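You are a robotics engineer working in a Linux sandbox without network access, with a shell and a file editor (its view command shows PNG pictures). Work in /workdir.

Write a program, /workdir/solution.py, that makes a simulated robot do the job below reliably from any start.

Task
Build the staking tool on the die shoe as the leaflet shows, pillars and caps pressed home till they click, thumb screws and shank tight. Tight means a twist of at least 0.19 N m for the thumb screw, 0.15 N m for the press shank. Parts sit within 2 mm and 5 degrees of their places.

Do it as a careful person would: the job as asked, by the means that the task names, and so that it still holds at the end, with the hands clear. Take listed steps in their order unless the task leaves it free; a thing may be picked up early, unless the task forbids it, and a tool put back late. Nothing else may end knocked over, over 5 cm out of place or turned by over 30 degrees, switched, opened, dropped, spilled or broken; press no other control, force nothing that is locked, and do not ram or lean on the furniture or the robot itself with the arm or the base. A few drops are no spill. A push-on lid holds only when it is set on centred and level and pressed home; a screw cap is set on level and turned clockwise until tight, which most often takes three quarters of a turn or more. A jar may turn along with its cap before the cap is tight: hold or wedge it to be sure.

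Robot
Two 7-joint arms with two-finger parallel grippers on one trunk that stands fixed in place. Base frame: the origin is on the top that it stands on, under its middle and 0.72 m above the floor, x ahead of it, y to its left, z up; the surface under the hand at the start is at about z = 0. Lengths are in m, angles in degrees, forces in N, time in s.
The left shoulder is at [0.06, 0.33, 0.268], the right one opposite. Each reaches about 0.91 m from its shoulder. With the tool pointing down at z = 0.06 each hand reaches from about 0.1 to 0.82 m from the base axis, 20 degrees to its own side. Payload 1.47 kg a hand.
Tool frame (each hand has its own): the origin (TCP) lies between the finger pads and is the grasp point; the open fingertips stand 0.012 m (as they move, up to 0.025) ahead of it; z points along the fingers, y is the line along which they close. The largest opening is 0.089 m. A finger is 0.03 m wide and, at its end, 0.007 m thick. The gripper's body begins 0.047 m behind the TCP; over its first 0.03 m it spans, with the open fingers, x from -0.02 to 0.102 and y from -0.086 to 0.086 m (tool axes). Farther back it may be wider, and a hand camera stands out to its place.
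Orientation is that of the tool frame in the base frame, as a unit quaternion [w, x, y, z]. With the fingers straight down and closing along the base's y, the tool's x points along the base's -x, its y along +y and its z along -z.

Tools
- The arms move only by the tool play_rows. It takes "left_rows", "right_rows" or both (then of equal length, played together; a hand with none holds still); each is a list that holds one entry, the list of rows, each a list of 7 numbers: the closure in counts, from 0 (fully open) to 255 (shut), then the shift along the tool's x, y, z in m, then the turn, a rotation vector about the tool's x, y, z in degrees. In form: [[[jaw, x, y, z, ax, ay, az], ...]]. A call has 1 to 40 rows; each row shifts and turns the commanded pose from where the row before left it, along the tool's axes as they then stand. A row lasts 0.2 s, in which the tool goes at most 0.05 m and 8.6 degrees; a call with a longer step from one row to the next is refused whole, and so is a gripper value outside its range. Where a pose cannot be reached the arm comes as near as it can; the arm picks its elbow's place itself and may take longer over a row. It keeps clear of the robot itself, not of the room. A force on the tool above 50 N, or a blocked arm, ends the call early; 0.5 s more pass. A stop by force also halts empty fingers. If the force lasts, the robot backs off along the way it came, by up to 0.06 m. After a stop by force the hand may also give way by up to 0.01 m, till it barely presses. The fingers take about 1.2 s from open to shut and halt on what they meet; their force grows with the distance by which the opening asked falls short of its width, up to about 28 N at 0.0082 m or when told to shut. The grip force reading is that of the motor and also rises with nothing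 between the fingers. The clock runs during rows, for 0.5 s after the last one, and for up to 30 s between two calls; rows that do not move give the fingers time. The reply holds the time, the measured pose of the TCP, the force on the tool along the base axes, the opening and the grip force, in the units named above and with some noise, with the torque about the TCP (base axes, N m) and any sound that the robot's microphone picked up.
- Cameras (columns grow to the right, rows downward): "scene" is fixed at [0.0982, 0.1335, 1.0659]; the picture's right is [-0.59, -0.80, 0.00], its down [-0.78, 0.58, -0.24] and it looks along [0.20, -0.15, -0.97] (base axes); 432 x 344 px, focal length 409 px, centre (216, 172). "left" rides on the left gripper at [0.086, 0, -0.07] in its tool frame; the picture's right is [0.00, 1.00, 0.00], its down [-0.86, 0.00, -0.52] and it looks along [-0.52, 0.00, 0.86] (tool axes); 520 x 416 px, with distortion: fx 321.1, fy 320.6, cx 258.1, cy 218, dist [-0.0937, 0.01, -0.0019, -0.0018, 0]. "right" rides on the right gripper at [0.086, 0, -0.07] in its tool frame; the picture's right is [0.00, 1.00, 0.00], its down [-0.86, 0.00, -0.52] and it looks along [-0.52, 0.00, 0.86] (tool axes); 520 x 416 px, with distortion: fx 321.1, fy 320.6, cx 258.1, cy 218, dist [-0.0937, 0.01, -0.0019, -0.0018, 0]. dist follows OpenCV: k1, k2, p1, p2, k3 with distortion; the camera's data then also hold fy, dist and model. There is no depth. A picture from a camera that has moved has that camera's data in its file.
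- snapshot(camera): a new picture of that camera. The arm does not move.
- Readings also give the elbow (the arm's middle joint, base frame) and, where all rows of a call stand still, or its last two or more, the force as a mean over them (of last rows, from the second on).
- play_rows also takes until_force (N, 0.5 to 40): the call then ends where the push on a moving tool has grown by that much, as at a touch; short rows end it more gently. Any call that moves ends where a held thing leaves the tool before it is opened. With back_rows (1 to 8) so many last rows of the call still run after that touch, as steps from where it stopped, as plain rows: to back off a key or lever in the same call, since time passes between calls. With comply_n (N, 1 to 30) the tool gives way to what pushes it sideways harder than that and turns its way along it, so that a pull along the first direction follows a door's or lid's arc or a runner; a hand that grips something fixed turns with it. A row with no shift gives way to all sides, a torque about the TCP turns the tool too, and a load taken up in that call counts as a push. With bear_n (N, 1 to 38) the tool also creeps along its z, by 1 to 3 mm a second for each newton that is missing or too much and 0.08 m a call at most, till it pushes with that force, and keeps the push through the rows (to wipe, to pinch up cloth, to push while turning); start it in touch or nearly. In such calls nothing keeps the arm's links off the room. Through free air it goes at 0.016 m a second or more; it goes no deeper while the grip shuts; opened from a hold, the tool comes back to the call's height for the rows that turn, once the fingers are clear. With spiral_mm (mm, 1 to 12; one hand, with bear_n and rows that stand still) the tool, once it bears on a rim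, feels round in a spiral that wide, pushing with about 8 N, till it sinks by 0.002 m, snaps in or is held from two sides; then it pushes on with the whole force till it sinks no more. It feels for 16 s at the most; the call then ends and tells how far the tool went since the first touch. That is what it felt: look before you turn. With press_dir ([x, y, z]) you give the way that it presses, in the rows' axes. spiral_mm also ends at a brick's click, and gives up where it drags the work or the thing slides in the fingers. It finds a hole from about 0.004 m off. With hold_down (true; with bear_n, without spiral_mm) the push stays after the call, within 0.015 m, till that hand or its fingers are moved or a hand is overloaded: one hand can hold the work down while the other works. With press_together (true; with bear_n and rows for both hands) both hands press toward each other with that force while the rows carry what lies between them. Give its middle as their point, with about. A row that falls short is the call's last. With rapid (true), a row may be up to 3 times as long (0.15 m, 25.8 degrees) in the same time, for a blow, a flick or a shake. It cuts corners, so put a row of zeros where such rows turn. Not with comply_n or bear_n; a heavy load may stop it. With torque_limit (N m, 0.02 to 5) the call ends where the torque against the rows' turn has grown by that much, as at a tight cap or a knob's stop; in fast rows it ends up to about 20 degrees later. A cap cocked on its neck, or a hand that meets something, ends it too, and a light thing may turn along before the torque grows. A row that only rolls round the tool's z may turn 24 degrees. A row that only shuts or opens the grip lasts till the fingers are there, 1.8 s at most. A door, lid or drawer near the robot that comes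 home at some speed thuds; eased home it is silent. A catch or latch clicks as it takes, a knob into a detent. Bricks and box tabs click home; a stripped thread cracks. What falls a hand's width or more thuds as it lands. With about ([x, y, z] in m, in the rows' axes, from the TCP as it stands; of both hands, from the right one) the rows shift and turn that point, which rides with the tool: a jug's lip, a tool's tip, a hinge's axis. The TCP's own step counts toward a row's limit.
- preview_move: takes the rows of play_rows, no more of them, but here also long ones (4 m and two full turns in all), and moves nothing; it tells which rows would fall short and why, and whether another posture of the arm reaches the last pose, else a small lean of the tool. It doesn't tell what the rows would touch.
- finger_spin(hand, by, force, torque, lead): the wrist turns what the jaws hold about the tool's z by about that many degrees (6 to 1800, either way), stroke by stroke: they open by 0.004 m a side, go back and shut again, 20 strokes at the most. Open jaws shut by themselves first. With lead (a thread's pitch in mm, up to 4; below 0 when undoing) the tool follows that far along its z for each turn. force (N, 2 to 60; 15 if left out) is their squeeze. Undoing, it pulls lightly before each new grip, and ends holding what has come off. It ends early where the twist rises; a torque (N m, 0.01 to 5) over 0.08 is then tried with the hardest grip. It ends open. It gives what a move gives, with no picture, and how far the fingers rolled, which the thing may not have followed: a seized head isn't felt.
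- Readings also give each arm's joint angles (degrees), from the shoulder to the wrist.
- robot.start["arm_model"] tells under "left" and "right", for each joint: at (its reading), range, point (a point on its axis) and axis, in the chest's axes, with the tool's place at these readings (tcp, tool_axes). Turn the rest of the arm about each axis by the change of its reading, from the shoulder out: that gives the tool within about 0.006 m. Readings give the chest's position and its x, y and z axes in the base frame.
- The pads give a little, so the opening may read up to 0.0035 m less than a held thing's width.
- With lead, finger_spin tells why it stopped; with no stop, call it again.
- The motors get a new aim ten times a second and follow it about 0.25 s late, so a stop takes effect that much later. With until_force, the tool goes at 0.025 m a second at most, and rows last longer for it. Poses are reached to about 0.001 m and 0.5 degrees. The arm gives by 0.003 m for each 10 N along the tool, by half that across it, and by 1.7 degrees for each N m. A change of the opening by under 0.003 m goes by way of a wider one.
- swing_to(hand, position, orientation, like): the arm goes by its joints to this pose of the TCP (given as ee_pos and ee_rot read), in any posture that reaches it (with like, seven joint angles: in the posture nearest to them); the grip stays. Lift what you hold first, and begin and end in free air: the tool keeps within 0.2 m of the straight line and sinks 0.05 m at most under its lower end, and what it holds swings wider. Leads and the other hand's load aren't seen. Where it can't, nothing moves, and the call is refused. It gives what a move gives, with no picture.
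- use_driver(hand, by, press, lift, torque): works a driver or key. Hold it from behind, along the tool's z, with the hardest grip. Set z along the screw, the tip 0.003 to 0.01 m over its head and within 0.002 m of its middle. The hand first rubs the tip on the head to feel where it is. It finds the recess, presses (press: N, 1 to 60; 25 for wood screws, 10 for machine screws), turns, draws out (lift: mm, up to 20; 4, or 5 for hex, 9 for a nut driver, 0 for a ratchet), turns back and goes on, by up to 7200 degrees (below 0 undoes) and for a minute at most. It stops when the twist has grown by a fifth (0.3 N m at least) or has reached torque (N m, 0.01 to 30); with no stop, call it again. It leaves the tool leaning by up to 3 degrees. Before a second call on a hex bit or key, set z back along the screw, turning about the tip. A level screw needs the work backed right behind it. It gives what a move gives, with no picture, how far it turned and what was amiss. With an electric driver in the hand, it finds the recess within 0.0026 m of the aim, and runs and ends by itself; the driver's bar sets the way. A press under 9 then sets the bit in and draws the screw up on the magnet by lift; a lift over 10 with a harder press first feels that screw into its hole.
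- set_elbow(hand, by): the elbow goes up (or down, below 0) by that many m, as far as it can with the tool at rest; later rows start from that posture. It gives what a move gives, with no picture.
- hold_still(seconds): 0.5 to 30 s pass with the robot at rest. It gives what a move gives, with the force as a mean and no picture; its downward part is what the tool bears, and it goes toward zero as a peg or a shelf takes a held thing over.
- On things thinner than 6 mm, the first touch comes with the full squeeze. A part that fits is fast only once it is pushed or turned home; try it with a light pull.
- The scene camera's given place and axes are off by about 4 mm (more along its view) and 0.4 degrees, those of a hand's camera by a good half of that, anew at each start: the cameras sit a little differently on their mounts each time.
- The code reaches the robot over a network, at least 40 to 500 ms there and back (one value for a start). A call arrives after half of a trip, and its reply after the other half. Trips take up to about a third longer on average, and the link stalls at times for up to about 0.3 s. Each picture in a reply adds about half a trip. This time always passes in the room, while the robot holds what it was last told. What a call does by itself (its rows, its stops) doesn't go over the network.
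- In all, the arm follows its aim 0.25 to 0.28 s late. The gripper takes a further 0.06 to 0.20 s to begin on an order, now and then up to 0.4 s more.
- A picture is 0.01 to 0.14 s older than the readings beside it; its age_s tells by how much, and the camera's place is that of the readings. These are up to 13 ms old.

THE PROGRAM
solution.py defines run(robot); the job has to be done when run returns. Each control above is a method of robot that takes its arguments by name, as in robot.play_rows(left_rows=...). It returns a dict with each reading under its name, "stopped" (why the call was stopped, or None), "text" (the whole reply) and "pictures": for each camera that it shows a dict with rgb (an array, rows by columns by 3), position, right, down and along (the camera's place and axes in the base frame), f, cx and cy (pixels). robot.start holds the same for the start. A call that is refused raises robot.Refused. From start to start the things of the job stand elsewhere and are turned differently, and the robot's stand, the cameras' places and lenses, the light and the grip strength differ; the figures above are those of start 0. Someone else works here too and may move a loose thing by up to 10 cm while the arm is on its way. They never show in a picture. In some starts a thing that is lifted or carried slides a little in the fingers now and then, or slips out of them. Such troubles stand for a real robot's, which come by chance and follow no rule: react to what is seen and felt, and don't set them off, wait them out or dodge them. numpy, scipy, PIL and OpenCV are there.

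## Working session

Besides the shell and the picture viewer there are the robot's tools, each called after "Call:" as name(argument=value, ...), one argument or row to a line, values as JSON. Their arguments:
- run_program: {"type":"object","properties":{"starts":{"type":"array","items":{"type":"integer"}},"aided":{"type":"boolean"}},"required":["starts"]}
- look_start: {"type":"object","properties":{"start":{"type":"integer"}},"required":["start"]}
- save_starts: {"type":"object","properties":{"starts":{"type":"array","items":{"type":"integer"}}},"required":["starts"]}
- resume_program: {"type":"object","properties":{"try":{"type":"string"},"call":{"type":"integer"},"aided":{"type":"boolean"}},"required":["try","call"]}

Start 0 reads:
time_s: 0.0
left_ee_pos: [0.3625, 0.1485, 0.3443]
left_ee_rot: [0.0, 0.0, 1.0, 0.0]
left_force: [0.4, -0.2, 0.8]
left_torque: [0.03, 0.02, -0.02]
left_opening: 0.0887
left_finger_force: 0.0
left_joint angles: [61.5, -27.1, -23.4, 121.2, -10.5, 84.0, -138.5]
left_elbow: [0.0343, 0.4205, 0.5517]
right_ee_pos: [0.4159, -0.2027, 0.2522]
right_ee_rot: [0.0, 0.0, 1.0, 0.0]
right_force: [0.6, 0.2, 0.2]
right_torque: [0.0, -0.02, 0.0]
right_opening: 0.0884
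right_finger_force: 0.0
right_joint angles: [78.8, -30.9, -50.0, 130.5, -24.4, 72.2, -138.9]
right_elbow: [0.0768, -0.4578, 0.5365]
chest position: [-0.0001, 0.0001, 0.2682]
chest axes: [[1.0, -0.0002, 0.0], [0.0002, 1.0, 0.0], [0.0, 0.0, 1.0]]
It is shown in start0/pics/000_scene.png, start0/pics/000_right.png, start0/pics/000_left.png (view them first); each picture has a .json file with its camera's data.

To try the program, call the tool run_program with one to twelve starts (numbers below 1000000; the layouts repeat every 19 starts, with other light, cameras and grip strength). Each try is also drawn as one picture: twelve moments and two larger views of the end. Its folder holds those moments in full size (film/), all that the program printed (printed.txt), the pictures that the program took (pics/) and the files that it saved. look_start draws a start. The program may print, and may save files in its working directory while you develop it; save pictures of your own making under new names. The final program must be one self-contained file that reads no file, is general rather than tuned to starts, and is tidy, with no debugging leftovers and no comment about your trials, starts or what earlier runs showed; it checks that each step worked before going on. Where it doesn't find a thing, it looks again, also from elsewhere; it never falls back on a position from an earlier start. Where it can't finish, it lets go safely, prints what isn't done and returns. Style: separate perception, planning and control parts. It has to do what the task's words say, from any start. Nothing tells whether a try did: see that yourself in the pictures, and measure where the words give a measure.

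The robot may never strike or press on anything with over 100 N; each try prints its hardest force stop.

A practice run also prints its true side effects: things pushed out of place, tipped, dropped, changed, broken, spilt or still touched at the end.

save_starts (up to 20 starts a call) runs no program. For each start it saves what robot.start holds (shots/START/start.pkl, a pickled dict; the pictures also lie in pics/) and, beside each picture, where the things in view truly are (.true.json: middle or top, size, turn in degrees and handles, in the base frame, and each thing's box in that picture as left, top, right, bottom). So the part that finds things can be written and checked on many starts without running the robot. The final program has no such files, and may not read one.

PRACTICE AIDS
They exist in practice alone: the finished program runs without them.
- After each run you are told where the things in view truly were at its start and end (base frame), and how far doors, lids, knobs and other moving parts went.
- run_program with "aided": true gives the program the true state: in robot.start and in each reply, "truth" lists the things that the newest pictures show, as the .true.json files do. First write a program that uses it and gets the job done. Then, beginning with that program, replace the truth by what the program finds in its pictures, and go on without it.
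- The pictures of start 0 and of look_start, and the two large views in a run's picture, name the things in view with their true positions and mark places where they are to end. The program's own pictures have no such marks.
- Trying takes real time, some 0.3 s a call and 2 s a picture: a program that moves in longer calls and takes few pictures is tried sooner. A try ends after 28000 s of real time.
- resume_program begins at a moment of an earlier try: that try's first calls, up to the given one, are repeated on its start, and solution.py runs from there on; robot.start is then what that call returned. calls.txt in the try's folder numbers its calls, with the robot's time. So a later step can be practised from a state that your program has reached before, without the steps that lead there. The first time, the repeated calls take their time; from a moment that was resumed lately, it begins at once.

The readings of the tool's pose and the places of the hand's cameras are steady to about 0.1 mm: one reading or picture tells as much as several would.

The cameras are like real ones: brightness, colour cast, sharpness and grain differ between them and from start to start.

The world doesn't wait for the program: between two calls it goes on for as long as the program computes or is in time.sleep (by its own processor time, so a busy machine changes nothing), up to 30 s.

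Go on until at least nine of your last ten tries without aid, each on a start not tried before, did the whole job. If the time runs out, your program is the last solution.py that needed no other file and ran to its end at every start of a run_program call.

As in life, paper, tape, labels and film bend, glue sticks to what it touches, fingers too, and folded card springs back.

```bash
cd /workdir; ls -laR . | head -50; for f in start0/pics/*.json; do echo $f; cat $f; echo; done; nproc; free -g; python3 -V; pip list 2>/dev/null
```

```text
.:
total 16
drwxr-xr-x  4 agent agent 4096 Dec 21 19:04 .
drwxr-xr-x 22 root  root  4096 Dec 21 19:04 ..
drwxr-xr-x  2 agent agent 4096 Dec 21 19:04 pics
drwxr-xr-x  3 agent agent 4096 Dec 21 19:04 start0

./pics:
total 8
drwxr-xr-x 2 agent agent 4096 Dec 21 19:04 .
drwxr-xr-x 4 agent agent 4096 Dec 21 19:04 ..

./start0:
total 12
drwxr-xr-x 3 agent agent 4096 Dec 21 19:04 .
drwxr-xr-x 4 agent agent 4096 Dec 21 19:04 ..
drwxr-xr-x 2 agent agent 4096 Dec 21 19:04 pics

./start0/pics:
total 768
drwxr-xr-x 2 agent agent   4096 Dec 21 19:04 .
drwxr-xr-x 3 agent agent   4096 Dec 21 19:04 ..
-rw-r--r-- 1 agent agent    273 Jan  1  1970 000_left.json
-rw-r--r-- 1 agent agent 271572 Jan  1  1970 000_left.png
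-rw-r--r-- 1 agent agent    275 Jan  1  1970 000_right.json
-rw-r--r-- 1 agent agent 258114 Jan  1  1970 000_right.png
-rw-r--r-- 1 agent agent    198 Jan  1  1970 000_scene.json
-rw-r--r-- 1 agent agent 226243 Jan  1  1970 000_scene.png
start0/pics/000_left.json
{"position": [0.2764, 0.1489, 0.415], "right": [0.0022, 1.0, 0.0003], "down": [0.8548, -0.0021, 0.5189], "along": [0.5189, -0.0009, -0.8548], "f": 321.1, "cx": 258.1, "cy": 218.0, "fy": 320.6, "dist": [-0.0937, 0.01, -0.0019, -0.0018, 0], "model": "radial", "age_s": 0.047}
start0/pics/000_right.json
{"position": [0.3298, -0.2021, 0.3219], "right": [0.0025, 1.0, 0.0002], "down": [0.8549, -0.0022, 0.5188], "along": [0.5188, -0.0011, -0.8549], "f": 321.1, "cx": 258.1, "cy": 218.0, "fy": 320.6, "dist": [-0.0937, 0.01, -0.0019, -0.0018, 0], "model": "radial", "age_s": 0.035}
start0/pics/000_scene.json
{"position": [0.0982, 0.1335, 1.0659], "right": [-0.5939, -0.8045, 0.0], "down": [-0.7801, 0.5759, -0.2444], "along": [0.1966, -0.1451, -0.9697], "f": 409.0, "cx": 216.0, "cy": 172.0, "age_s": 0.05}
2
               total        used        free      shared  buff/cache   available
Mem:               3           0           3           0           0           3
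Swap:              0           0           0
Python 3.13.15
```

View /workdir/start0/pics/000_scene.png

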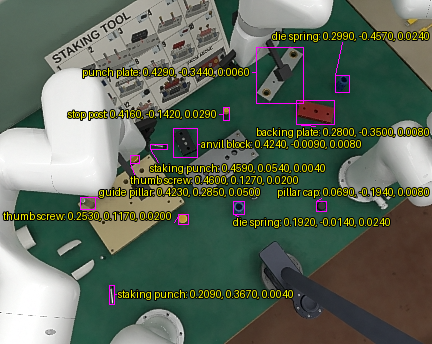

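View /workdir/start0/pics/000_right.png

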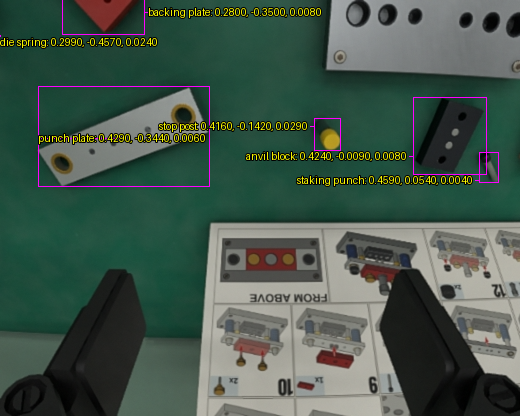

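View /workdir/start0/pics/000_left.png

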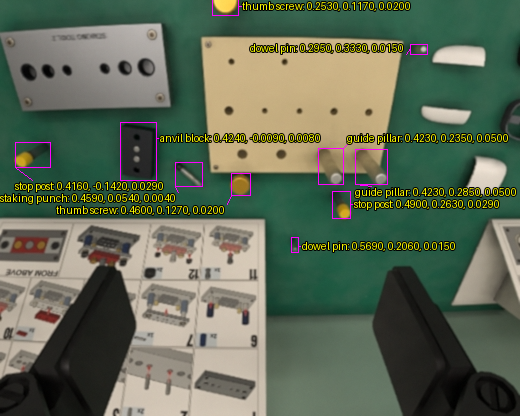

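Call:
save_starts(
  starts=[0,1,2,3,4,5,6,7,8,9,10,11,12,13,14,15,16,17,18],
)

```text
shots/0: start.pkl, pics/000_scene.true.json, pics/000_right.true.json, pics/000_left.true.json
shots/1: start.pkl, pics/000_scene.true.json, pics/000_right.true.json, pics/000_left.true.json
shots/2: start.pkl, pics/000_scene.true.json, pics/000_right.true.json, pics/000_left.true.json
shots/3: start.pkl, pics/000_scene.true.json, pics/000_right.true.json, pics/000_left.true.json
shots/4: start.pkl, pics/000_scene.true.json, pics/000_right.true.json, pics/000_left.true.json
shots/5: start.pkl, pics/000_scene.true.json, pics/000_right.true.json, pics/000_left.true.json
shots/6: start.pkl, pics/000_scene.true.json, pics/000_right.true.json, pics/000_left.true.json
shots/7: start.pkl, pics/000_scene.true.json, pics/000_right.true.json, pics/000_left.true.json
shots/8: start.pkl, pics/000_scene.true.json, pics/000_right.true.json, pics/000_left.true.json
shots/9: start.pkl, pics/000_scene.true.json, pics/000_right.true.json, pics/000_left.true.json
shots/10: start.pkl, pics/000_scene.true.json, pics/000_right.true.json, pics/000_left.true.json
shots/11: start.pkl, pics/000_scene.true.json, pics/000_right.true.json, pics/000_left.true.json
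shots/12: start.pkl, pics/000_scene.true.json, pics/000_right.true.json, pics/000_left.true.json
shots/13: start.pkl, pics/000_scene.true.json, pics/000_right.true.json, pics/000_left.true.json
shots/14: start.pkl, pics/000_scene.true.json, pics/000_right.true.json, pics/000_left.true.json
shots/15: start.pkl, pics/000_scene.true.json, pics/000_right.true.json, pics/000_left.true.json
shots/16: start.pkl, pics/000_scene.true.json, pics/000_right.true.json, pics/000_left.true.json
shots/17: start.pkl, pics/000_scene.true.json, pics/000_right.true.json, pics/000_left.true.json
shots/18: start.pkl, pics/000_scene.true.json, pics/000_right.true.json, pics/000_left.true.json
```

Call:
look_start(
  start=1,
)

```text
time_s: 0.0
left_ee_pos: [0.4214, 0.4826, 0.2939]
left_ee_rot: [0.0, 0.0, 1.0, 0.0]
left_force: [0.1, 0.2, -0.7]
left_torque: [-0.01, 0.03, 0.0]
left_opening: 0.0888
left_finger_force: 0.0
left_joint angles: [-68.2, -22.2, 38.5, 122.9, 14.1, 75.3, 144.5]
left_elbow: [0.0653, 0.2502, 0.5549]
right_ee_pos: [0.4565, 0.0772, 0.2688]
right_ee_rot: [0.0, 0.0, 1.0, 0.0]
right_force: [-1.3, -0.7, 0.0]
right_torque: [0.04, 0.02, 0.0]
right_opening: 0.0889
right_finger_force: 0.0
right_joint angles: [41.9, 18.3, 4.7, 86.9, -1.5, 74.9, -133.2]
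right_elbow: [0.1631, -0.2324, 0.5307]
chest position: [0.0, 0.0, 0.2681]
chest axes: [[1.0, -0.0002, 0.0], [0.0002, 1.0, 0.0], [0.0, 0.0, 1.0]]
pictures: runs/002_start1/pics/000_scene.png, runs/002_start1/pics/000_right.png, runs/002_start1/pics/000_left.png
```

View /workdir/runs/002_start1/pics/000_scene.png

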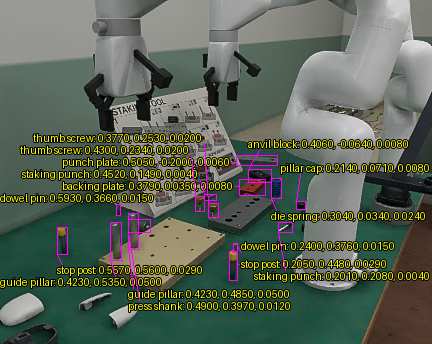

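View /workdir/runs/002_start1/pics/000_right.png

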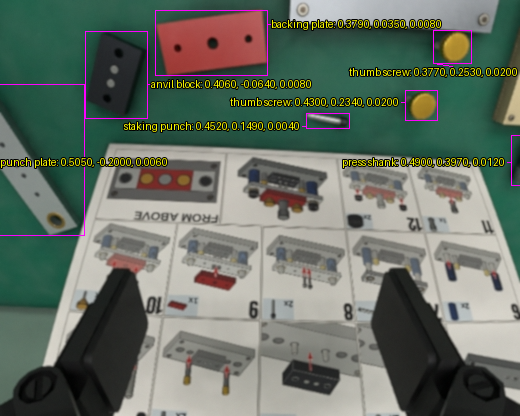

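View /workdir/runs/002_start1/pics/000_left.png

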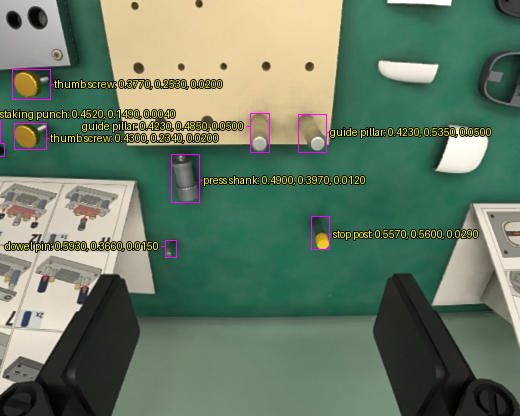

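```bash
cd /workdir; mkdir -p tmp; cat > tmp/mos.py <<'E'
import pickle, numpy as np, cv2, json
for cam in ['scene','left','right']:
    ims=[]
    for i in range(19):
        s=pickle.load(open(f'shots/{i}/start.pkl','rb'))
        im=s['pictures'][cam]['rgb'][:,:,::-1].copy()
        cv2.putText(im,str(i),(5,20),0,0.7,(0,255,255),2)
        ims.append(im)
    ims.append(ims[0]*0)
    cv2.imwrite(f'tmp/m_{cam}.png',np.vstack([np.hstack(ims[r*4:r*4+4]) for r in range(5)]))
for i in range(19):
    s=pickle.load(open(f'shots/{i}/start.pkl','rb'))
    print(i,s['left_ee_pos'],s['right_ee_pos'],s['pictures']['scene']['position'],s['pictures']['scene']['along'],s['pictures']['scene']['f'],s['pictures']['left']['f'],s['pictures']['left']['dist'],s['chest position'])
    t=json.load(open(f'shots/{i}/pics/000_scene.true.json'))['things']
    for x in sorted(t,key=lambda x:x['name']): print('    ',x['name'],x['centre'],x['size'],x['yaw'],x['tilt'])
E
python3 tmp/mos.py > tmp/all.txt; head -120 tmp/all.txt; grep -v '^ ' tmp/all.txt
```

```text
0 [0.3625, 0.1485, 0.3443] [0.4159, -0.2027, 0.2522] [0.0982 0.1335 1.0659] [ 0.1966 -0.1451 -0.9697] 409.0 321.1 [-0.0937  0.01   -0.0019 -0.0018  0.    ] [-0.0001, 0.0001, 0.2682]
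     anvil block [0.424, -0.009, 0.008] [0.068, 0.04, 0.016] 169.0 0
     backing plate [0.28, -0.35, 0.008] [0.096, 0.044, 0.016] 39.0 0
     die spring [0.192, -0.014, 0.024] [0.026, 0.025, 0.048] -108.0 0
     die spring [0.299, -0.457, 0.024] [0.026, 0.025, 0.048] -134.0 0
     dowel pin [0.569, 0.206, 0.015] [0.008, 0.008, 0.03] 123.0 0
     dowel pin [0.295, 0.333, 0.015] [0.008, 0.008, 0.03] -110.0 0
     guide pillar [0.423, 0.285, 0.05] [0.016, 0.016, 0.092] -90.0 0
     guide pillar [0.423, 0.235, 0.05] [0.016, 0.016, 0.092] -90.0 0
     pillar cap [0.069, -0.194, 0.008] [0.024, 0.024, 0.015] 174.0 0
     punch plate [0.429, -0.344, 0.006] [0.176, 0.044, 0.012] -71.0 0
     staking punch [0.209, 0.367, 0.004] [0.011, 0.011, 0.044] 62.0 86
     staking punch [0.459, 0.054, 0.004] [0.011, 0.011, 0.044] -48.0 86
     stop post [0.416, -0.142, 0.029] [0.015, 0.015, 0.058] -15.0 0
     stop post [0.49, 0.263, 0.029] [0.015, 0.015, 0.058] 170.0 0
     thumb screw [0.46, 0.127, 0.02] [0.024, 0.024, 0.039] 23.0 0
     thumb screw [0.253, 0.117, 0.02] [0.024, 0.024, 0.039] 132.0 0
1 [0.4214, 0.4826, 0.2939] [0.4565, 0.0772, 0.2688] [-0.1283  1.0271  0.4627] [ 0.5091 -0.7912 -0.3388] 408.0 321.1 [-0.0937  0.01   -0.0019 -0.0018  0.    ] [0.0, 0.0, 0.2681]
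     anvil block [0.406, -0.064, 0.008] [0.068, 0.04, 0.016] 154.0 0
     backing plate [0.379, 0.035, 0.008] [0.096, 0.044, 0.016] -84.0 0
     die spring [0.304, 0.034, 0.024] [0.026, 0.025, 0.048] -85.0 0
     dowel pin [0.593, 0.366, 0.015] [0.008, 0.008, 0.03] 34.0 0
     dowel pin [0.24, 0.376, 0.015] [0.008, 0.008, 0.03] -157.0 0
     guide pillar [0.423, 0.535, 0.05] [0.016, 0.016, 0.092] -90.0 0
     guide pillar [0.423, 0.485, 0.05] [0.016, 0.016, 0.092] -90.0 0
     pillar cap [0.214, 0.071, 0.008] [0.024, 0.024, 0.015] -124.0 0
     press shank [0.49, 0.397, 0.012] [0.025, 0.025, 0.055] -86.0 90
     punch plate [0.505, -0.2, 0.006] [0.176, 0.044, 0.012] -162.0 0
     staking punch [0.452, 0.149, 0.004] [0.011, 0.011, 0.044] 171.0 86
     staking punch [0.201, 0.208, 0.004] [0.011, 0.011, 0.044] -15.0 86
     stop post [0.205, 0.448, 0.029] [0.015, 0.015, 0.058] -124.0 0
     stop post [0.557, 0.56, 0.029] [0.015, 0.015, 0.058] -25.0 0
     thumb screw [0.43, 0.234, 0.02] [0.024, 0.024, 0.039] -25.0 0
     thumb screw [0.377, 0.253, 0.02] [0.024, 0.024, 0.039] 100.0 0
2 [0.347, 0.181, 0.3493] [0.445, -0.1264, 0.2833] [0.1051 0.7503 0.7615] [ 0.3141 -0.6368 -0.7041] 472.6 321.1 [-0.0937  0.01   -0.0019 -0.0018  0.    ] [0.0002, 0.0002, 0.2681]
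     anvil block [0.219, -0.008, 0.008] [0.068, 0.04, 0.016] -165.0 0
     backing plate [0.353, -0.177, 0.008] [0.096, 0.044, 0.016] -5.0 0
     die spring [0.251, -0.336, 0.024] [0.026, 0.025, 0.048] 142.0 0
     die spring [0.396, -0.406, 0.024] [0.026, 0.025, 0.048] -103.0 0
     dowel pin [0.45, 0.159, 0.015] [0.008, 0.008, 0.03] 139.0 0
     dowel pin [0.127, 0.149, 0.015] [0.008, 0.008, 0.03] -79.0 0
     guide pillar [0.423, 0.385, 0.05] [0.016, 0.016, 0.092] -90.0 0
     guide pillar [0.423, 0.335, 0.05] [0.016, 0.016, 0.092] -90.0 0
     pillar cap [0.204, -0.077, 0.008] [0.024, 0.024, 0.015] -102.0 0
     punch plate [0.545, -0.24, 0.006] [0.176, 0.044, 0.012] 19.0 0
     staking punch [0.129, 0.251, 0.004] [0.011, 0.011, 0.044] 69.0 86
     staking punch [0.376, 0.082, 0.004] [0.011, 0.011, 0.044] 161.0 86
     stop post [0.429, 0.066, 0.029] [0.015, 0.015, 0.058] 156.0 0
     stop post [0.478, -0.035, 0.029] [0.015, 0.015, 0.058] 114.0 0
     thumb screw [0.478, 0.1, 0.02] [0.024, 0.024, 0.039] 149.0 0
     thumb screw [0.207, 0.135, 0.02] [0.024, 0.024, 0.039] -112.0 0
3 [0.4191, 0.4987, 0.3006] [0.4627, 0.0142, 0.3123] [-0.0871 -0.1155  1.0897] [ 0.3987  0.1976 -0.8956] 472.6 321.1 [-0.0937  0.01   -0.0019 -0.0018  0.    ] [-0.0001, -0.0, 0.2679]
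     anvil block [0.346, 0.173, 0.008] [0.068, 0.04, 0.016] -40.0 0
     backing plate [0.096, 0.083, 0.008] [0.096, 0.044, 0.016] -35.0 0
     die spring [0.369, -0.016, 0.024] [0.026, 0.025, 0.048] -161.0 0
     die spring [0.259, -0.219, 0.024] [0.026, 0.025, 0.048] -144.0 0
     dowel pin [0.381, 0.451, 0.015] [0.008, 0.008, 0.03] -106.0 0
     guide pillar [0.323, 0.485, 0.05] [0.016, 0.016, 0.092] -90.0 0
     guide pillar [0.323, 0.435, 0.05] [0.016, 0.016, 0.092] -90.0 0
     pillar cap [0.36, -0.306, 0.008] [0.024, 0.024, 0.015] 16.0 0
     pillar cap [0.307, -0.031, 0.008] [0.024, 0.024, 0.015] -150.0 0
     punch plate [0.409, -0.177, 0.006] [0.176, 0.044, 0.012] -91.0 0
     staking punch [0.396, 0.479, 0.004] [0.011, 0.011, 0.044] 91.0 86
     staking punch [0.471, 0.519, 0.004] [0.011, 0.011, 0.044] -120.0 86
     stop post [0.143, 0.164, 0.029] [0.015, 0.015, 0.058] 161.0 0
     stop post [0.391, 0.385, 0.029] [0.015, 0.015, 0.058] -49.0 0
     thumb screw [0.387, 0.344, 0.02] [0.024, 0.024, 0.039] -87.0 0
     thumb screw [0.065, 0.166, 0.02] [0.024, 0.024, 0.039] 155.0 0
4 [0.4043, 0.4972, 0.2704] [0.5052, 0.0372, 0.2954] [-0.0204 -0.011   1.0778] [ 0.2306  0.0817 -0.9696] 393.7 321.1 [-0.0937  0.01   -0.0019 -0.0018  0.    ] [0.0001, 0.0, 0.268]
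     anvil block [0.121, 0.077, 0.008] [0.068, 0.04, 0.016] -23.0 0
     backing plate [0.197, -0.308, 0.008] [0.096, 0.044, 0.016] -178.0 0
     die spring [0.232, -0.064, 0.024] [0.026, 0.025, 0.048] -82.0 0
     die spring [0.43, 0.111, 0.024] [0.026, 0.025, 0.048] -9.0 0
     guide pillar [0.373, 0.435, 0.05] [0.016, 0.016, 0.092] -90.0 0
     guide pillar [0.373, 0.385, 0.05] [0.016, 0.016, 0.092] -90.0 0
     pillar cap [0.288, -0.314, 0.008] [0.024, 0.024, 0.015] -125.0 0
     pillar cap [0.246, -0.162, 0.008] [0.024, 0.024, 0.015] 20.0 0
     press shank [0.352, 0.151, 0.012] [0.025, 0.025, 0.055] -84.0 90
     punch plate [0.365, -0.086, 0.006] [0.176, 0.044, 0.012] -169.0 0
     staking punch [0.442, 0.294, 0.004] [0.011, 0.011, 0.044] 83.0 86
     staking punch [0.358, 0.19, 0.004] [0.011, 0.011, 0.044] 80.0 86
     stop post [0.405, 0.275, 0.029] [0.015, 0.015, 0.058] 150.0 0
     stop post [0.419, 0.187, 0.029] [0.015, 0.015, 0.058] -132.0 0
     thumb screw [0.208, 0.308, 0.02] [0.024, 0.024, 0.039] 123.0 0
     thumb screw [0.136, 0.191, 0.02] [0.024, 0.024, 0.039] -83.0 0
5 [0.3961, 0.4305, 0.3424] [0.388, 0.0527, 0.3002] [-0.1344 -0.0431  1.0837] [ 0.3767  0.2287 -0.8977] 356.8 321.1 [-0.0937  0.01   -0.0019 -0.0018  0.    ] [-0.0001, 0.0, 0.2677]
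     anvil block [0.285, -0.343, 0.008] [0.068, 0.04, 0.016] -176.0 0
     backing plate [0.137, 0.129, 0.008] [0.096, 0.044, 0.016] -72.0 0
     die spring [0.115, -0.058, 0.024] [0.026, 0.025, 0.048] 127.0 0
     die spring [0.283, -0.021, 0.024] [0.026, 0.025, 0.048] 9.0 0
     dowel pin [0.383, 0.089, 0.015] [0.008, 0.008, 0.03] 99.0 0
     guide pillar [0.373, 0.485, 0.05] [0.016, 0.016, 0.092] -90.0 0
     guide pillar [0.373, 0.435, 0.05] [0.016, 0.016, 0.092] -90.0 0
     leaflet [0.577, 0.15, 0.133] [0.42, 0.193, 0.265] -90.0 0
     pillar cap [0.328, -0.198, 0.008] [0.024, 0.024, 0.015] 66.0 0
     pillar cap [0.345, 0.087, 0.008] [0.024, 0.024, 0.015] -4.0 0
     press shank [0.397, 0.576, 0.028] [0.025, 0.025, 0.055] 176.0 0
     punch plate [0.367, -0.108, 0.006] [0.176, 0.044, 0.012] 174.0 0
     staking punch [0.428, 0.122, 0.004] [0.011, 0.011, 0.044] 166.0 86
     staking punch [0.401, 0.026, 0.004] [0.011, 0.011, 0.044] 171.0 86
     stop post [0.434, 0.359, 0.029] [0.015, 0.015, 0.058] -117.0 0
     thumb screw [0.268, 0.268, 0.008] [0.024, 0.024, 0.039] 175.0 73
6 [0.4316, 0.1671, 0.2489] [0.3925, -0.2454, 0.3394] [-0.1365 -0.51    0.906 ] [ 0.398   0.4949 -0.7724] 472.6 321.1 [-0.0937  0.01   -0.0019 -0.0018  0.    ] [-0.0, -0.0, 0.2679]
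     anvil block [0.348, -0.227, 0.008] [0.068, 0.04, 0.016] 61.0 0
     backing plate [0.136, -0.187, 0.008] [0.096, 0.044, 0.016] -147.0 0
     die spring [0.505, -0.261, 0.024] [0.026, 0.025, 0.048] 21.0 0
     die spring [0.423, -0.265, 0.024] [0.026, 0.025, 0.048] -34.0 0
     dowel pin [0.455, 0.162, 0.015] [0.008, 0.008, 0.03] 127.0 0
     dowel pin [0.452, 0.3, 0.015] [0.008, 0.008, 0.03] 83.0 0
     guide pillar [0.423, 0.285, 0.05] [0.016, 0.016, 0.092] -90.0 0
     guide pillar [0.423, 0.235, 0.05] [0.016, 0.016, 0.092] -90.0 0
     pillar cap [0.144, -0.074, 0.008] [0.024, 0.024, 0.015] 166.0 0
     punch plate [0.4, -0.365, 0.006] [0.176, 0.044, 0.012] -172.0 0
     staking punch [0.412, 0.335, 0.004] [0.011, 0.011, 0.044] -25.0 86
     staking punch [0.372, -0.077, 0.004] [0.011, 0.011, 0.044] 165.0 86
     stop post [0.469, -0.137, 0.029] [0.015, 0.015, 0.058] 159.0 0
     stop post [0.169, 0.178, 0.029] [0.015, 0.015, 0.058] -114.0 0
     thumb screw [0.234, 0.083, 0.02] [0.024, 0.024, 0.039] -122.0 0
     thumb screw [0.31, -0.154, 0.02] [0.024, 0.024, 0.039] 117.0 0
7 [0.3785, 0.2665, 0.2909] [0.3878, -0.0545, 0.2899] [-0.2078  1.1891  0.4916] [ 0.4158 -0.8538 -0.3132] 472.6 321.1 [-0.0937  0.01   -0.0019 -0.0018  0.    ] [-0.0002, -0.0, 0.2678]
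0 [0.3625, 0.1485, 0.3443] [0.4159, -0.2027, 0.2522] [0.0982 0.1335 1.0659] [ 0.1966 -0.1451 -0.9697] 409.0 321.1 [-0.0937  0.01   -0.0019 -0.0018  0.    ] [-0.0001, 0.0001, 0.2682]
1 [0.4214, 0.4826, 0.2939] [0.4565, 0.0772, 0.2688] [-0.1283  1.0271  0.4627] [ 0.5091 -0.7912 -0.3388] 408.0 321.1 [-0.0937  0.01   -0.0019 -0.0018  0.    ] [0.0, 0.0, 0.2681]
2 [0.347, 0.181, 0.3493] [0.445, -0.1264, 0.2833] [0.1051 0.7503 0.7615] [ 0.3141 -0.6368 -0.7041] 472.6 321.1 [-0.0937  0.01   -0.0019 -0.0018  0.    ] [0.0002, 0.0002, 0.2681]
3 [0.4191, 0.4987, 0.3006] [0.4627, 0.0142, 0.3123] [-0.0871 -0.1155  1.0897] [ 0.3987  0.1976 -0.8956] 472.6 321.1 [-0.0937  0.01   -0.0019 -0.0018  0.    ] [-0.0001, -0.0, 0.2679]
4 [0.4043, 0.4972, 0.2704] [0.5052, 0.0372, 0.2954] [-0.0204 -0.011   1.0778] [ 0.2306  0.0817 -0.9696] 393.7 321.1 [-0.0937  0.01   -0.0019 -0.0018  0.    ] [0.0001, 0.0, 0.268]
5 [0.3961, 0.4305, 0.3424] [0.388, 0.0527, 0.3002] [-0.1344 -0.0431  1.0837] [ 0.3767  0.2287 -0.8977] 356.8 321.1 [-0.0937  0.01   -0.0019 -0.0018  0.    ] [-0.0001, 0.0, 0.2677]
6 [0.4316, 0.1671, 0.2489] [0.3925, -0.2454, 0.3394] [-0.1365 -0.51    0.906 ] [ 0.398   0.4949 -0.7724] 472.6 321.1 [-0.0937  0.01   -0.0019 -0.0018  0.    ] [-0.0, -0.0, 0.2679]
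7 [0.3785, 0.2665, 0.2909] [0.3878, -0.0545, 0.2899] [-0.2078  1.1891  0.4916] [ 0.4158 -0.8538 -0.3132] 472.6 321.1 [-0.0937  0.01   -0.0019 -0.0018  0.    ] [-0.0002, -0.0, 0.2678]
8 [0.4601, 0.0512, 0.2201] [0.4614, -0.3949, 0.2438] [-0.0338  0.0668  1.0333] [ 0.2322 -0.1588 -0.9596] 310.0 321.1 [-0.0937  0.01   -0.0019 -0.0018  0.    ] [0.0002, 0.0001, 0.2679]
9 [0.4542, 0.0885, 0.2404] [0.3798, -0.2639, 0.331] [ 0.0443 -0.0855  1.1189] [ 0.1815  0.0016 -0.9834] 428.4 321.1 [-0.0937  0.01   -0.0019 -0.0018  0.    ] [0.0, 0.0, 0.2681]
10 [0.4061, 0.2224, 0.2966] [0.3805, -0.093, 0.3119] [-0.0807 -0.1907  1.0893] [ 0.3485  0.1385 -0.927 ] 468.7 321.1 [-0.0937  0.01   -0.0019 -0.0018  0.    ] [-0.0001, 0.0001, 0.268]
11 [0.4358, 0.1559, 0.2534] [0.3536, -0.1684, 0.3207] [-0.0486  0.009   1.0728] [ 0.2669  0.0562 -0.9621] 414.0 321.1 [-0.0937  0.01   -0.0019 -0.0018  0.    ] [-0.0, 0.0, 0.2681]
12 [0.4904, 0.324, 0.2773] [0.3804, -0.0925, 0.3445] [-0.2297 -0.3768  0.9874] [ 0.4418  0.4848 -0.7548] 472.6 321.1 [-0.0937  0.01   -0.0019 -0.0018  0.    ] [0.0001, -0.0001, 0.268]
13 [0.447, 0.1203, 0.2789] [0.423, -0.1879, 0.2636] [-0.199  -0.1079  1.3279] [ 0.3569  0.0797 -0.9307] 472.6 321.1 [-0.0937  0.01   -0.0019 -0.0018  0.    ] [0.0, 0.0001, 0.268]
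14 [0.3644, 0.5269, 0.3498] [0.5242, 0.0016, 0.2674] [-0.2211 -0.3266  0.8567] [ 0.5508  0.458  -0.6977] 442.7 321.1 [-0.0937  0.01   -0.0019 -0.0018  0.    ] [-0.0001, -0.0001, 0.2681]
15 [0.413, 0.2089, 0.2916] [0.3866, -0.0637, 0.3311] [ 0.0492 -0.7911  0.5098] [ 0.3539  0.8417 -0.4078] 472.6 321.1 [-0.0937  0.01   -0.0019 -0.0018  0.    ] [-0.0003, 0.0001, 0.2681]
16 [0.3666, 0.1379, 0.3344] [0.3406, -0.1932, 0.3473] [ 0.1348 -0.9566  0.6626] [ 0.1726  0.7728 -0.6108] 347.3 321.1 [-0.0937  0.01   -0.0019 -0.0018  0.    ] [0.0001, 0.0, 0.268]
17 [0.4086, 0.4429, 0.3016] [0.3891, 0.0451, 0.3443] [-5.6000e-03  6.0000e-04  1.0526e+00] [ 0.3191  0.1253 -0.9394] 360.3 321.1 [-0.0937  0.01   -0.0019 -0.0018  0.    ] [0.0, 0.0002, 0.2679]
18 [0.3554, 0.2963, 0.3237] [0.3815, -0.0877, 0.3461] [-0.005   0.0727  1.1119] [ 0.1541 -0.0026 -0.988 ] 408.3 321.1 [-0.0937  0.01   -0.0019 -0.0018  0.    ] [0.0, -0.0001, 0.2679]
```

View /workdir/tmp/m_scene.png

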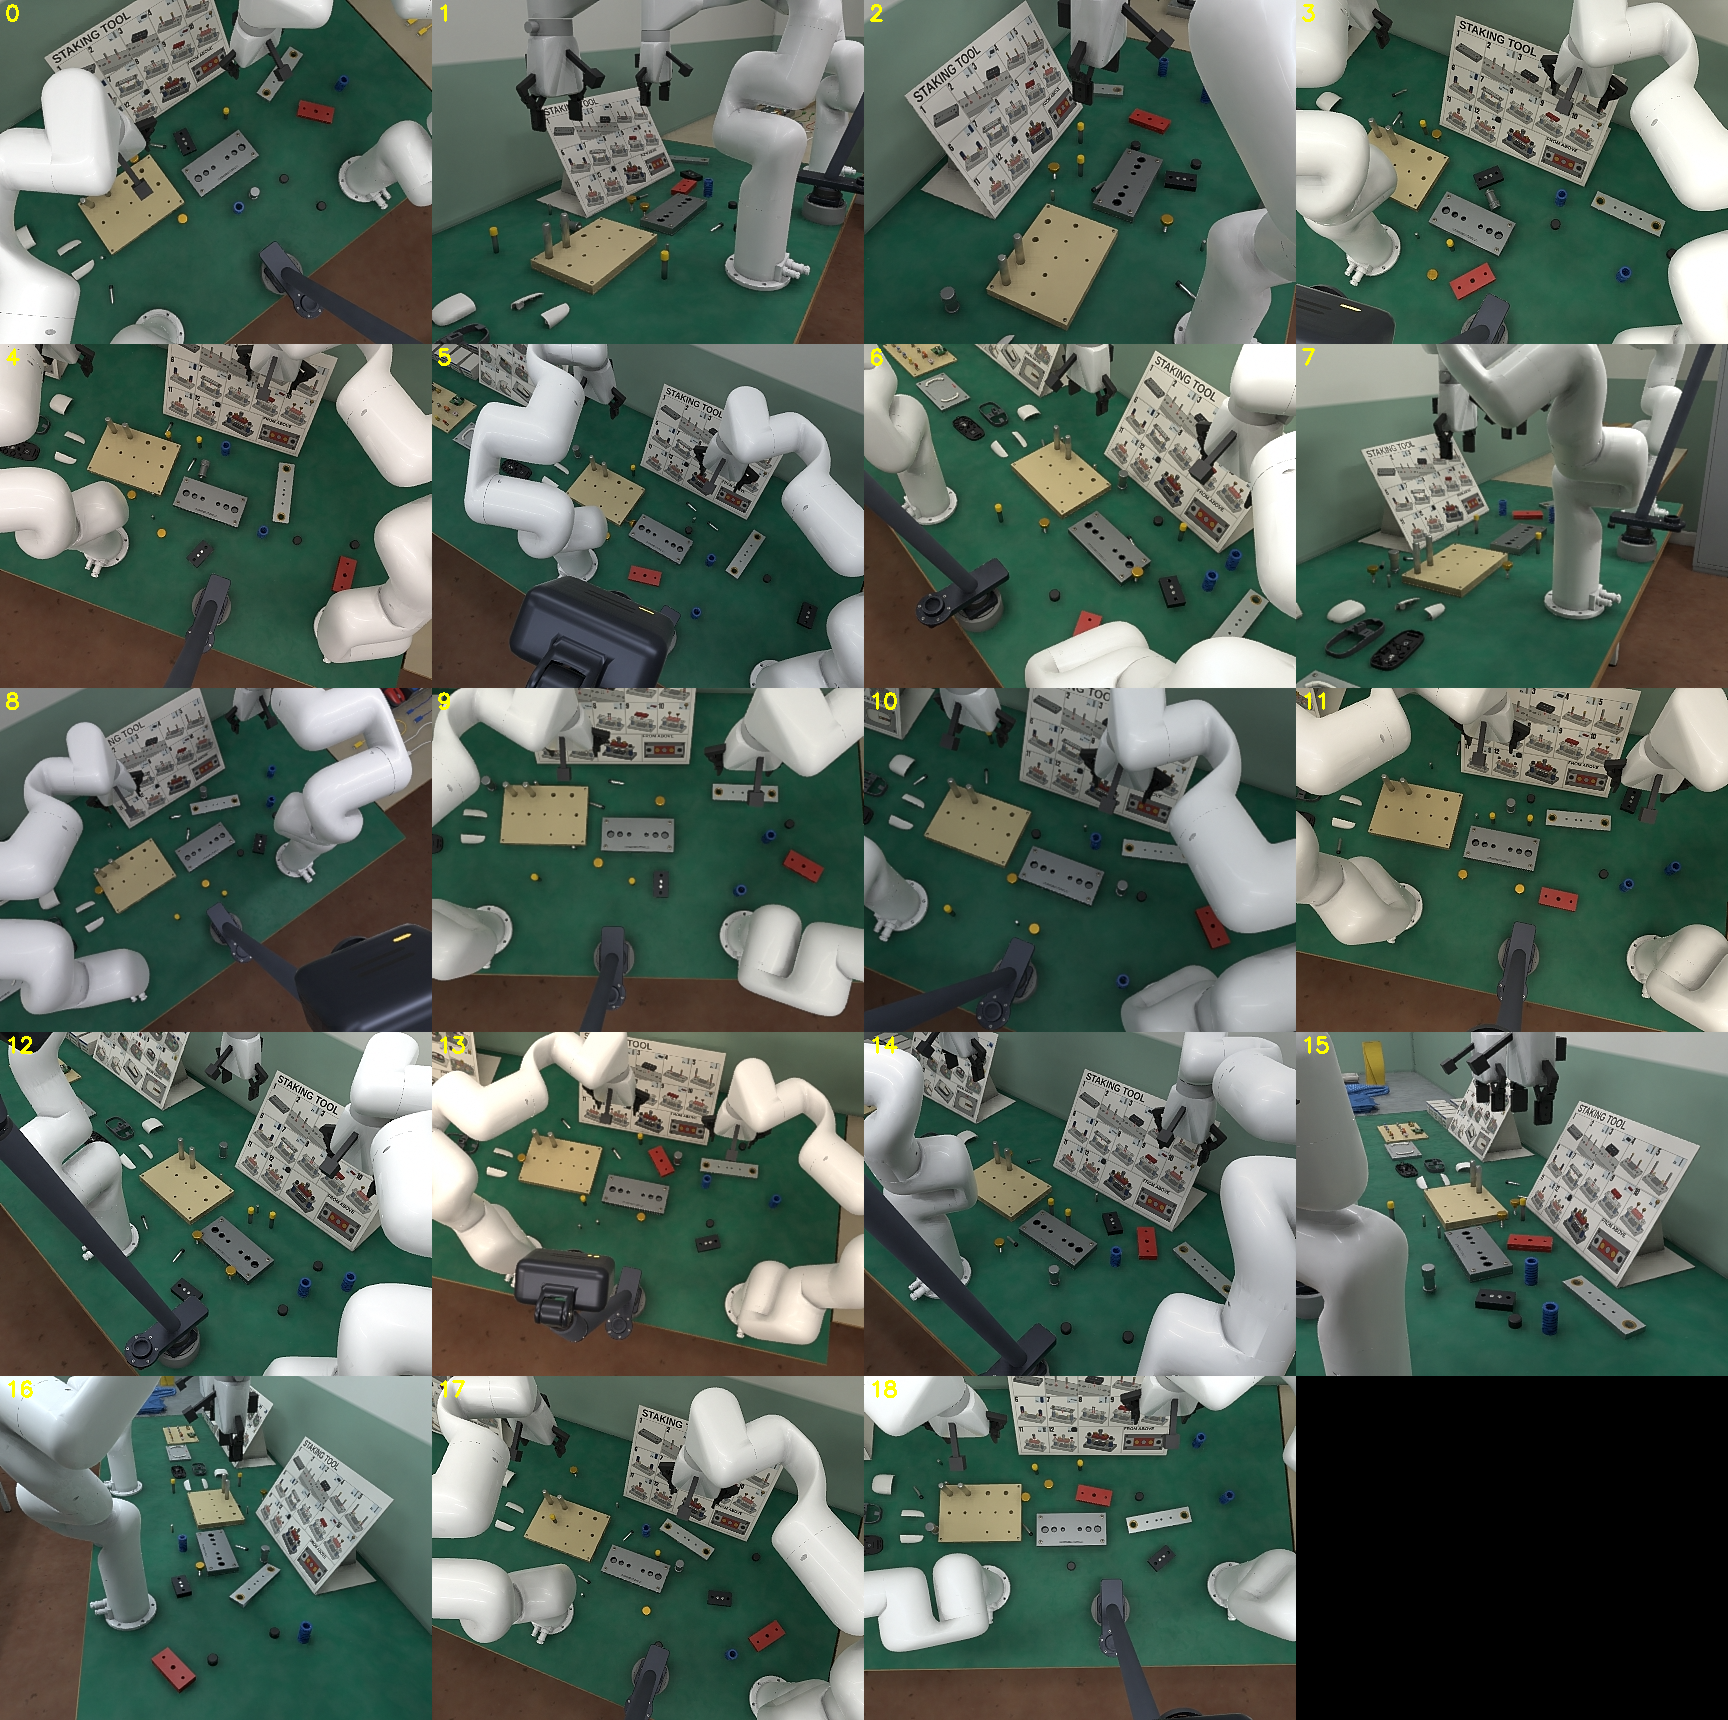

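```bash
cd /workdir; cat > tmp/summ.py <<'E'
import json, collections, numpy as np
d=collections.defaultdict(list)
for i in range(19):
    t=json.load(open(f'shots/{i}/pics/000_scene.true.json'))['things']
    for x in t: d[x['name']].append((i,x))
for k,v in d.items():
    c=np.array([x['centre'] for i,x in v])
    print(k,len(v),'x',c[:,0].min(),c[:,0].max(),'y',c[:,1].min(),c[:,1].max(), set(tuple(x['size']) for i,x in v), set(a for i,x in v for a in x))
    cc=collections.defaultdict(list)
    for i,x in v: cc[(x['tilt'],x['centre'][2],tuple(x['foot_top_z']))].append(i)
    for a,b in cc.items(): print('     ',a,b)
for i,x in d['leaflet']: print(i,x)
for i,x in d['guide pillar']: print(i,x['centre'],end='; ')
E
python3 tmp/summ.py
```

```text
anvil block 18 x 0.098 0.536 y -0.343 0.173 {(0.068, 0.04, 0.016)} {'box', 'name', 'centre', 'tilt', 'size', 'yaw', 'foot_top_z'}
      (0, 0.008, (0.0, 0.016)) [0, 1, 2, 3, 4, 5, 6, 8, 9, 10, 11, 12, 13, 14, 15, 16, 17, 18]
punch plate 19 x 0.242 0.545 y -0.365 0.038 {(0.176, 0.044, 0.012)} {'box', 'name', 'centre', 'tilt', 'size', 'yaw', 'foot_top_z'}
      (0, 0.006, (0.0, 0.012)) [0, 1, 2, 3, 4, 5, 6, 7, 8, 9, 10, 11, 12, 13, 14, 15, 16, 17, 18]
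backing plate 18 x 0.096 0.453 y -0.522 0.129 {(0.096, 0.044, 0.016)} {'box', 'name', 'centre', 'tilt', 'size', 'yaw', 'foot_top_z'}
      (0, 0.008, (0.0, 0.016)) [0, 1, 2, 3, 4, 5, 6, 7, 9, 10, 11, 12, 13, 14, 15, 16, 17, 18]
dowel pin 29 x 0.127 0.593 y -0.01 0.478 {(0.008, 0.008, 0.03)} {'box', 'name', 'centre', 'tilt', 'size', 'yaw', 'foot_top_z'}
      (0, 0.015, (0.0, 0.03)) [0, 0, 1, 1, 2, 2, 3, 5, 6, 6, 7, 7, 8, 8, 9, 10, 11, 11, 12, 12, 14, 14, 15, 15, 16, 16, 17, 18, 18]
stop post 35 x 0.085 0.566 y -0.142 0.56 {(0.015, 0.015, 0.058)} {'box', 'name', 'centre', 'tilt', 'size', 'yaw', 'foot_top_z'}
      (0, 0.029, (0.0, 0.058)) [0, 0, 1, 1, 2, 2, 3, 3, 4, 4, 5, 6, 6, 7, 7, 9, 9, 10, 10, 11, 11, 12, 12, 13, 13, 14, 14, 15, 15, 16, 16, 17, 18, 18]
      (0, 0.034, (0.005, 0.063)) [17]
die spring 36 x 0.083 0.505 y -0.503 0.164 {(0.026, 0.025, 0.048)} {'box', 'name', 'centre', 'tilt', 'size', 'yaw', 'foot_top_z'}
      (0, 0.024, (0.0, 0.048)) [0, 0, 1, 2, 2, 3, 3, 4, 4, 5, 5, 6, 6, 7, 7, 8, 8, 9, 9, 10, 10, 11, 11, 12, 12, 13, 13, 14, 15, 15, 16, 16, 17, 17, 18, 18]
staking punch 38 x 0.129 0.552 y -0.142 0.532 {(0.011, 0.011, 0.044)} {'box', 'name', 'centre', 'tilt', 'size', 'yaw', 'foot_top_z'}
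      (86, 0.004, (-0.003, 0.012)) [0, 0, 1, 2, 3, 4, 4, 5, 7, 8, 8, 9, 10, 10, 11, 12, 13, 14, 14, 16, 17, 17, 18]
      (86, 0.004, (-0.004, 0.013)) [1, 2, 3, 5, 6, 6, 7, 9, 11, 12, 13, 15, 15, 18]
      (86, 0.004, (-0.005, 0.014)) [16]
guide pillar 38 x 0.323 0.423 y 0.135 0.535 {(0.016, 0.016, 0.092)} {'box', 'name', 'centre', 'tilt', 'size', 'yaw', 'foot_top_z'}
      (0, 0.05, (0.004, 0.096)) [0, 0, 1, 1, 2, 2, 3, 3, 4, 4, 5, 5, 6, 6, 7, 7, 8, 8, 9, 9, 10, 10, 11, 11, 12, 12, 13, 13, 14, 14, 15, 15, 16, 16, 17, 17, 18, 18]
thumb screw 37 x 0.065 0.564 y -0.235 0.529 {(0.024, 0.024, 0.039)} {'box', 'name', 'centre', 'tilt', 'size', 'yaw', 'foot_top_z'}
      (0, 0.02, (0.0, 0.039)) [0, 0, 1, 1, 2, 2, 3, 3, 4, 4, 6, 6, 7, 7, 8, 8, 9, 9, 10, 10, 11, 11, 12, 12, 13, 13, 14, 14, 15, 15, 16, 16, 17, 17, 18, 18]
      (73, 0.008, (-0.012, 0.028)) [5]
pillar cap 28 x 0.069 0.581 y -0.516 0.104 {(0.024, 0.024, 0.015)} {'box', 'name', 'centre', 'tilt', 'size', 'yaw', 'foot_top_z'}
      (0, 0.008, (0.0, 0.015)) [0, 1, 2, 3, 3, 4, 4, 5, 5, 6, 7, 7, 8, 9, 9, 10, 10, 11, 12, 13, 13, 14, 14, 15, 16, 17, 17, 18]
press shank 5 x 0.352 0.49 y -0.207 0.576 {(0.025, 0.025, 0.055)} {'box', 'name', 'centre', 'tilt', 'size', 'yaw', 'foot_top_z'}
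      (90, 0.012, (-0.005, 0.03)) [1, 4]
      (0, 0.028, (0.0, 0.055)) [5, 8, 13]
leaflet 2 x 0.577 0.58 y -0.125 0.15 {(0.42, 0.193, 0.265)} {'box', 'name', 'centre', 'tilt', 'size', 'yaw', 'foot_top_z'}
      (0, 0.133, (0.0, 0.265)) [5, 8]
left click button 1 x 0.323 0.323 y 0.339 0.339 {(0.057, 0.023, 0.019)} {'box', 'name', 'centre', 'tilt', 'size', 'yaw', 'foot_top_z'}
      (12, 0.009, (-0.003, 0.02)) [8]
5 {'name': 'leaflet', 'centre': [0.577, 0.15, 0.133], 'size': [0.42, 0.193, 0.265], 'yaw': -90.0, 'tilt': 0, 'foot_top_z': [0.0, 0.265], 'box': [208, 40, 351, 176]}
8 {'name': 'leaflet', 'centre': [0.58, -0.125, 0.133], 'size': [0.42, 0.193, 0.265], 'yaw': -89.0, 'tilt': 0, 'foot_top_z': [0.0, 0.265], 'box': [106, 0, 225, 141]}
0 [0.423, 0.285, 0.05]; 0 [0.423, 0.235, 0.05]; 1 [0.423, 0.535, 0.05]; 1 [0.423, 0.485, 0.05]; 2 [0.423, 0.385, 0.05]; 2 [0.423, 0.335, 0.05]; 3 [0.323, 0.485, 0.05]; 3 [0.323, 0.435, 0.05]; 4 [0.373, 0.435, 0.05]; 4 [0.373, 0.385, 0.05]; 5 [0.373, 0.485, 0.05]; 5 [0.373, 0.435, 0.05]; 6 [0.423, 0.285, 0.05]; 6 [0.423, 0.235, 0.05]; 7 [0.423, 0.385, 0.05]; 7 [0.423, 0.335, 0.05]; 8 [0.373, 0.235, 0.05]; 8 [0.373, 0.185, 0.05]; 9 [0.423, 0.285, 0.05]; 9 [0.423, 0.235, 0.05]; 10 [0.373, 0.335, 0.05]; 10 [0.373, 0.285, 0.05]; 11 [0.373, 0.435, 0.05]; 11 [0.373, 0.385, 0.05]; 12 [0.373, 0.435, 0.05]; 12 [0.373, 0.385, 0.05]; 13 [0.423, 0.385, 0.05]; 13 [0.423, 0.335, 0.05]; 14 [0.423, 0.535, 0.05]; 14 [0.423, 0.485, 0.05]; 15 [0.423, 0.385, 0.05]; 15 [0.423, 0.335, 0.05]; 16 [0.423, 0.185, 0.05]; 16 [0.423, 0.135, 0.05]; 17 [0.373, 0.485, 0.05]; 17 [0.373, 0.435, 0.05]; 18 [0.323, 0.435, 0.05]; 18 [0.323, 0.385, 0.05]; 
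```

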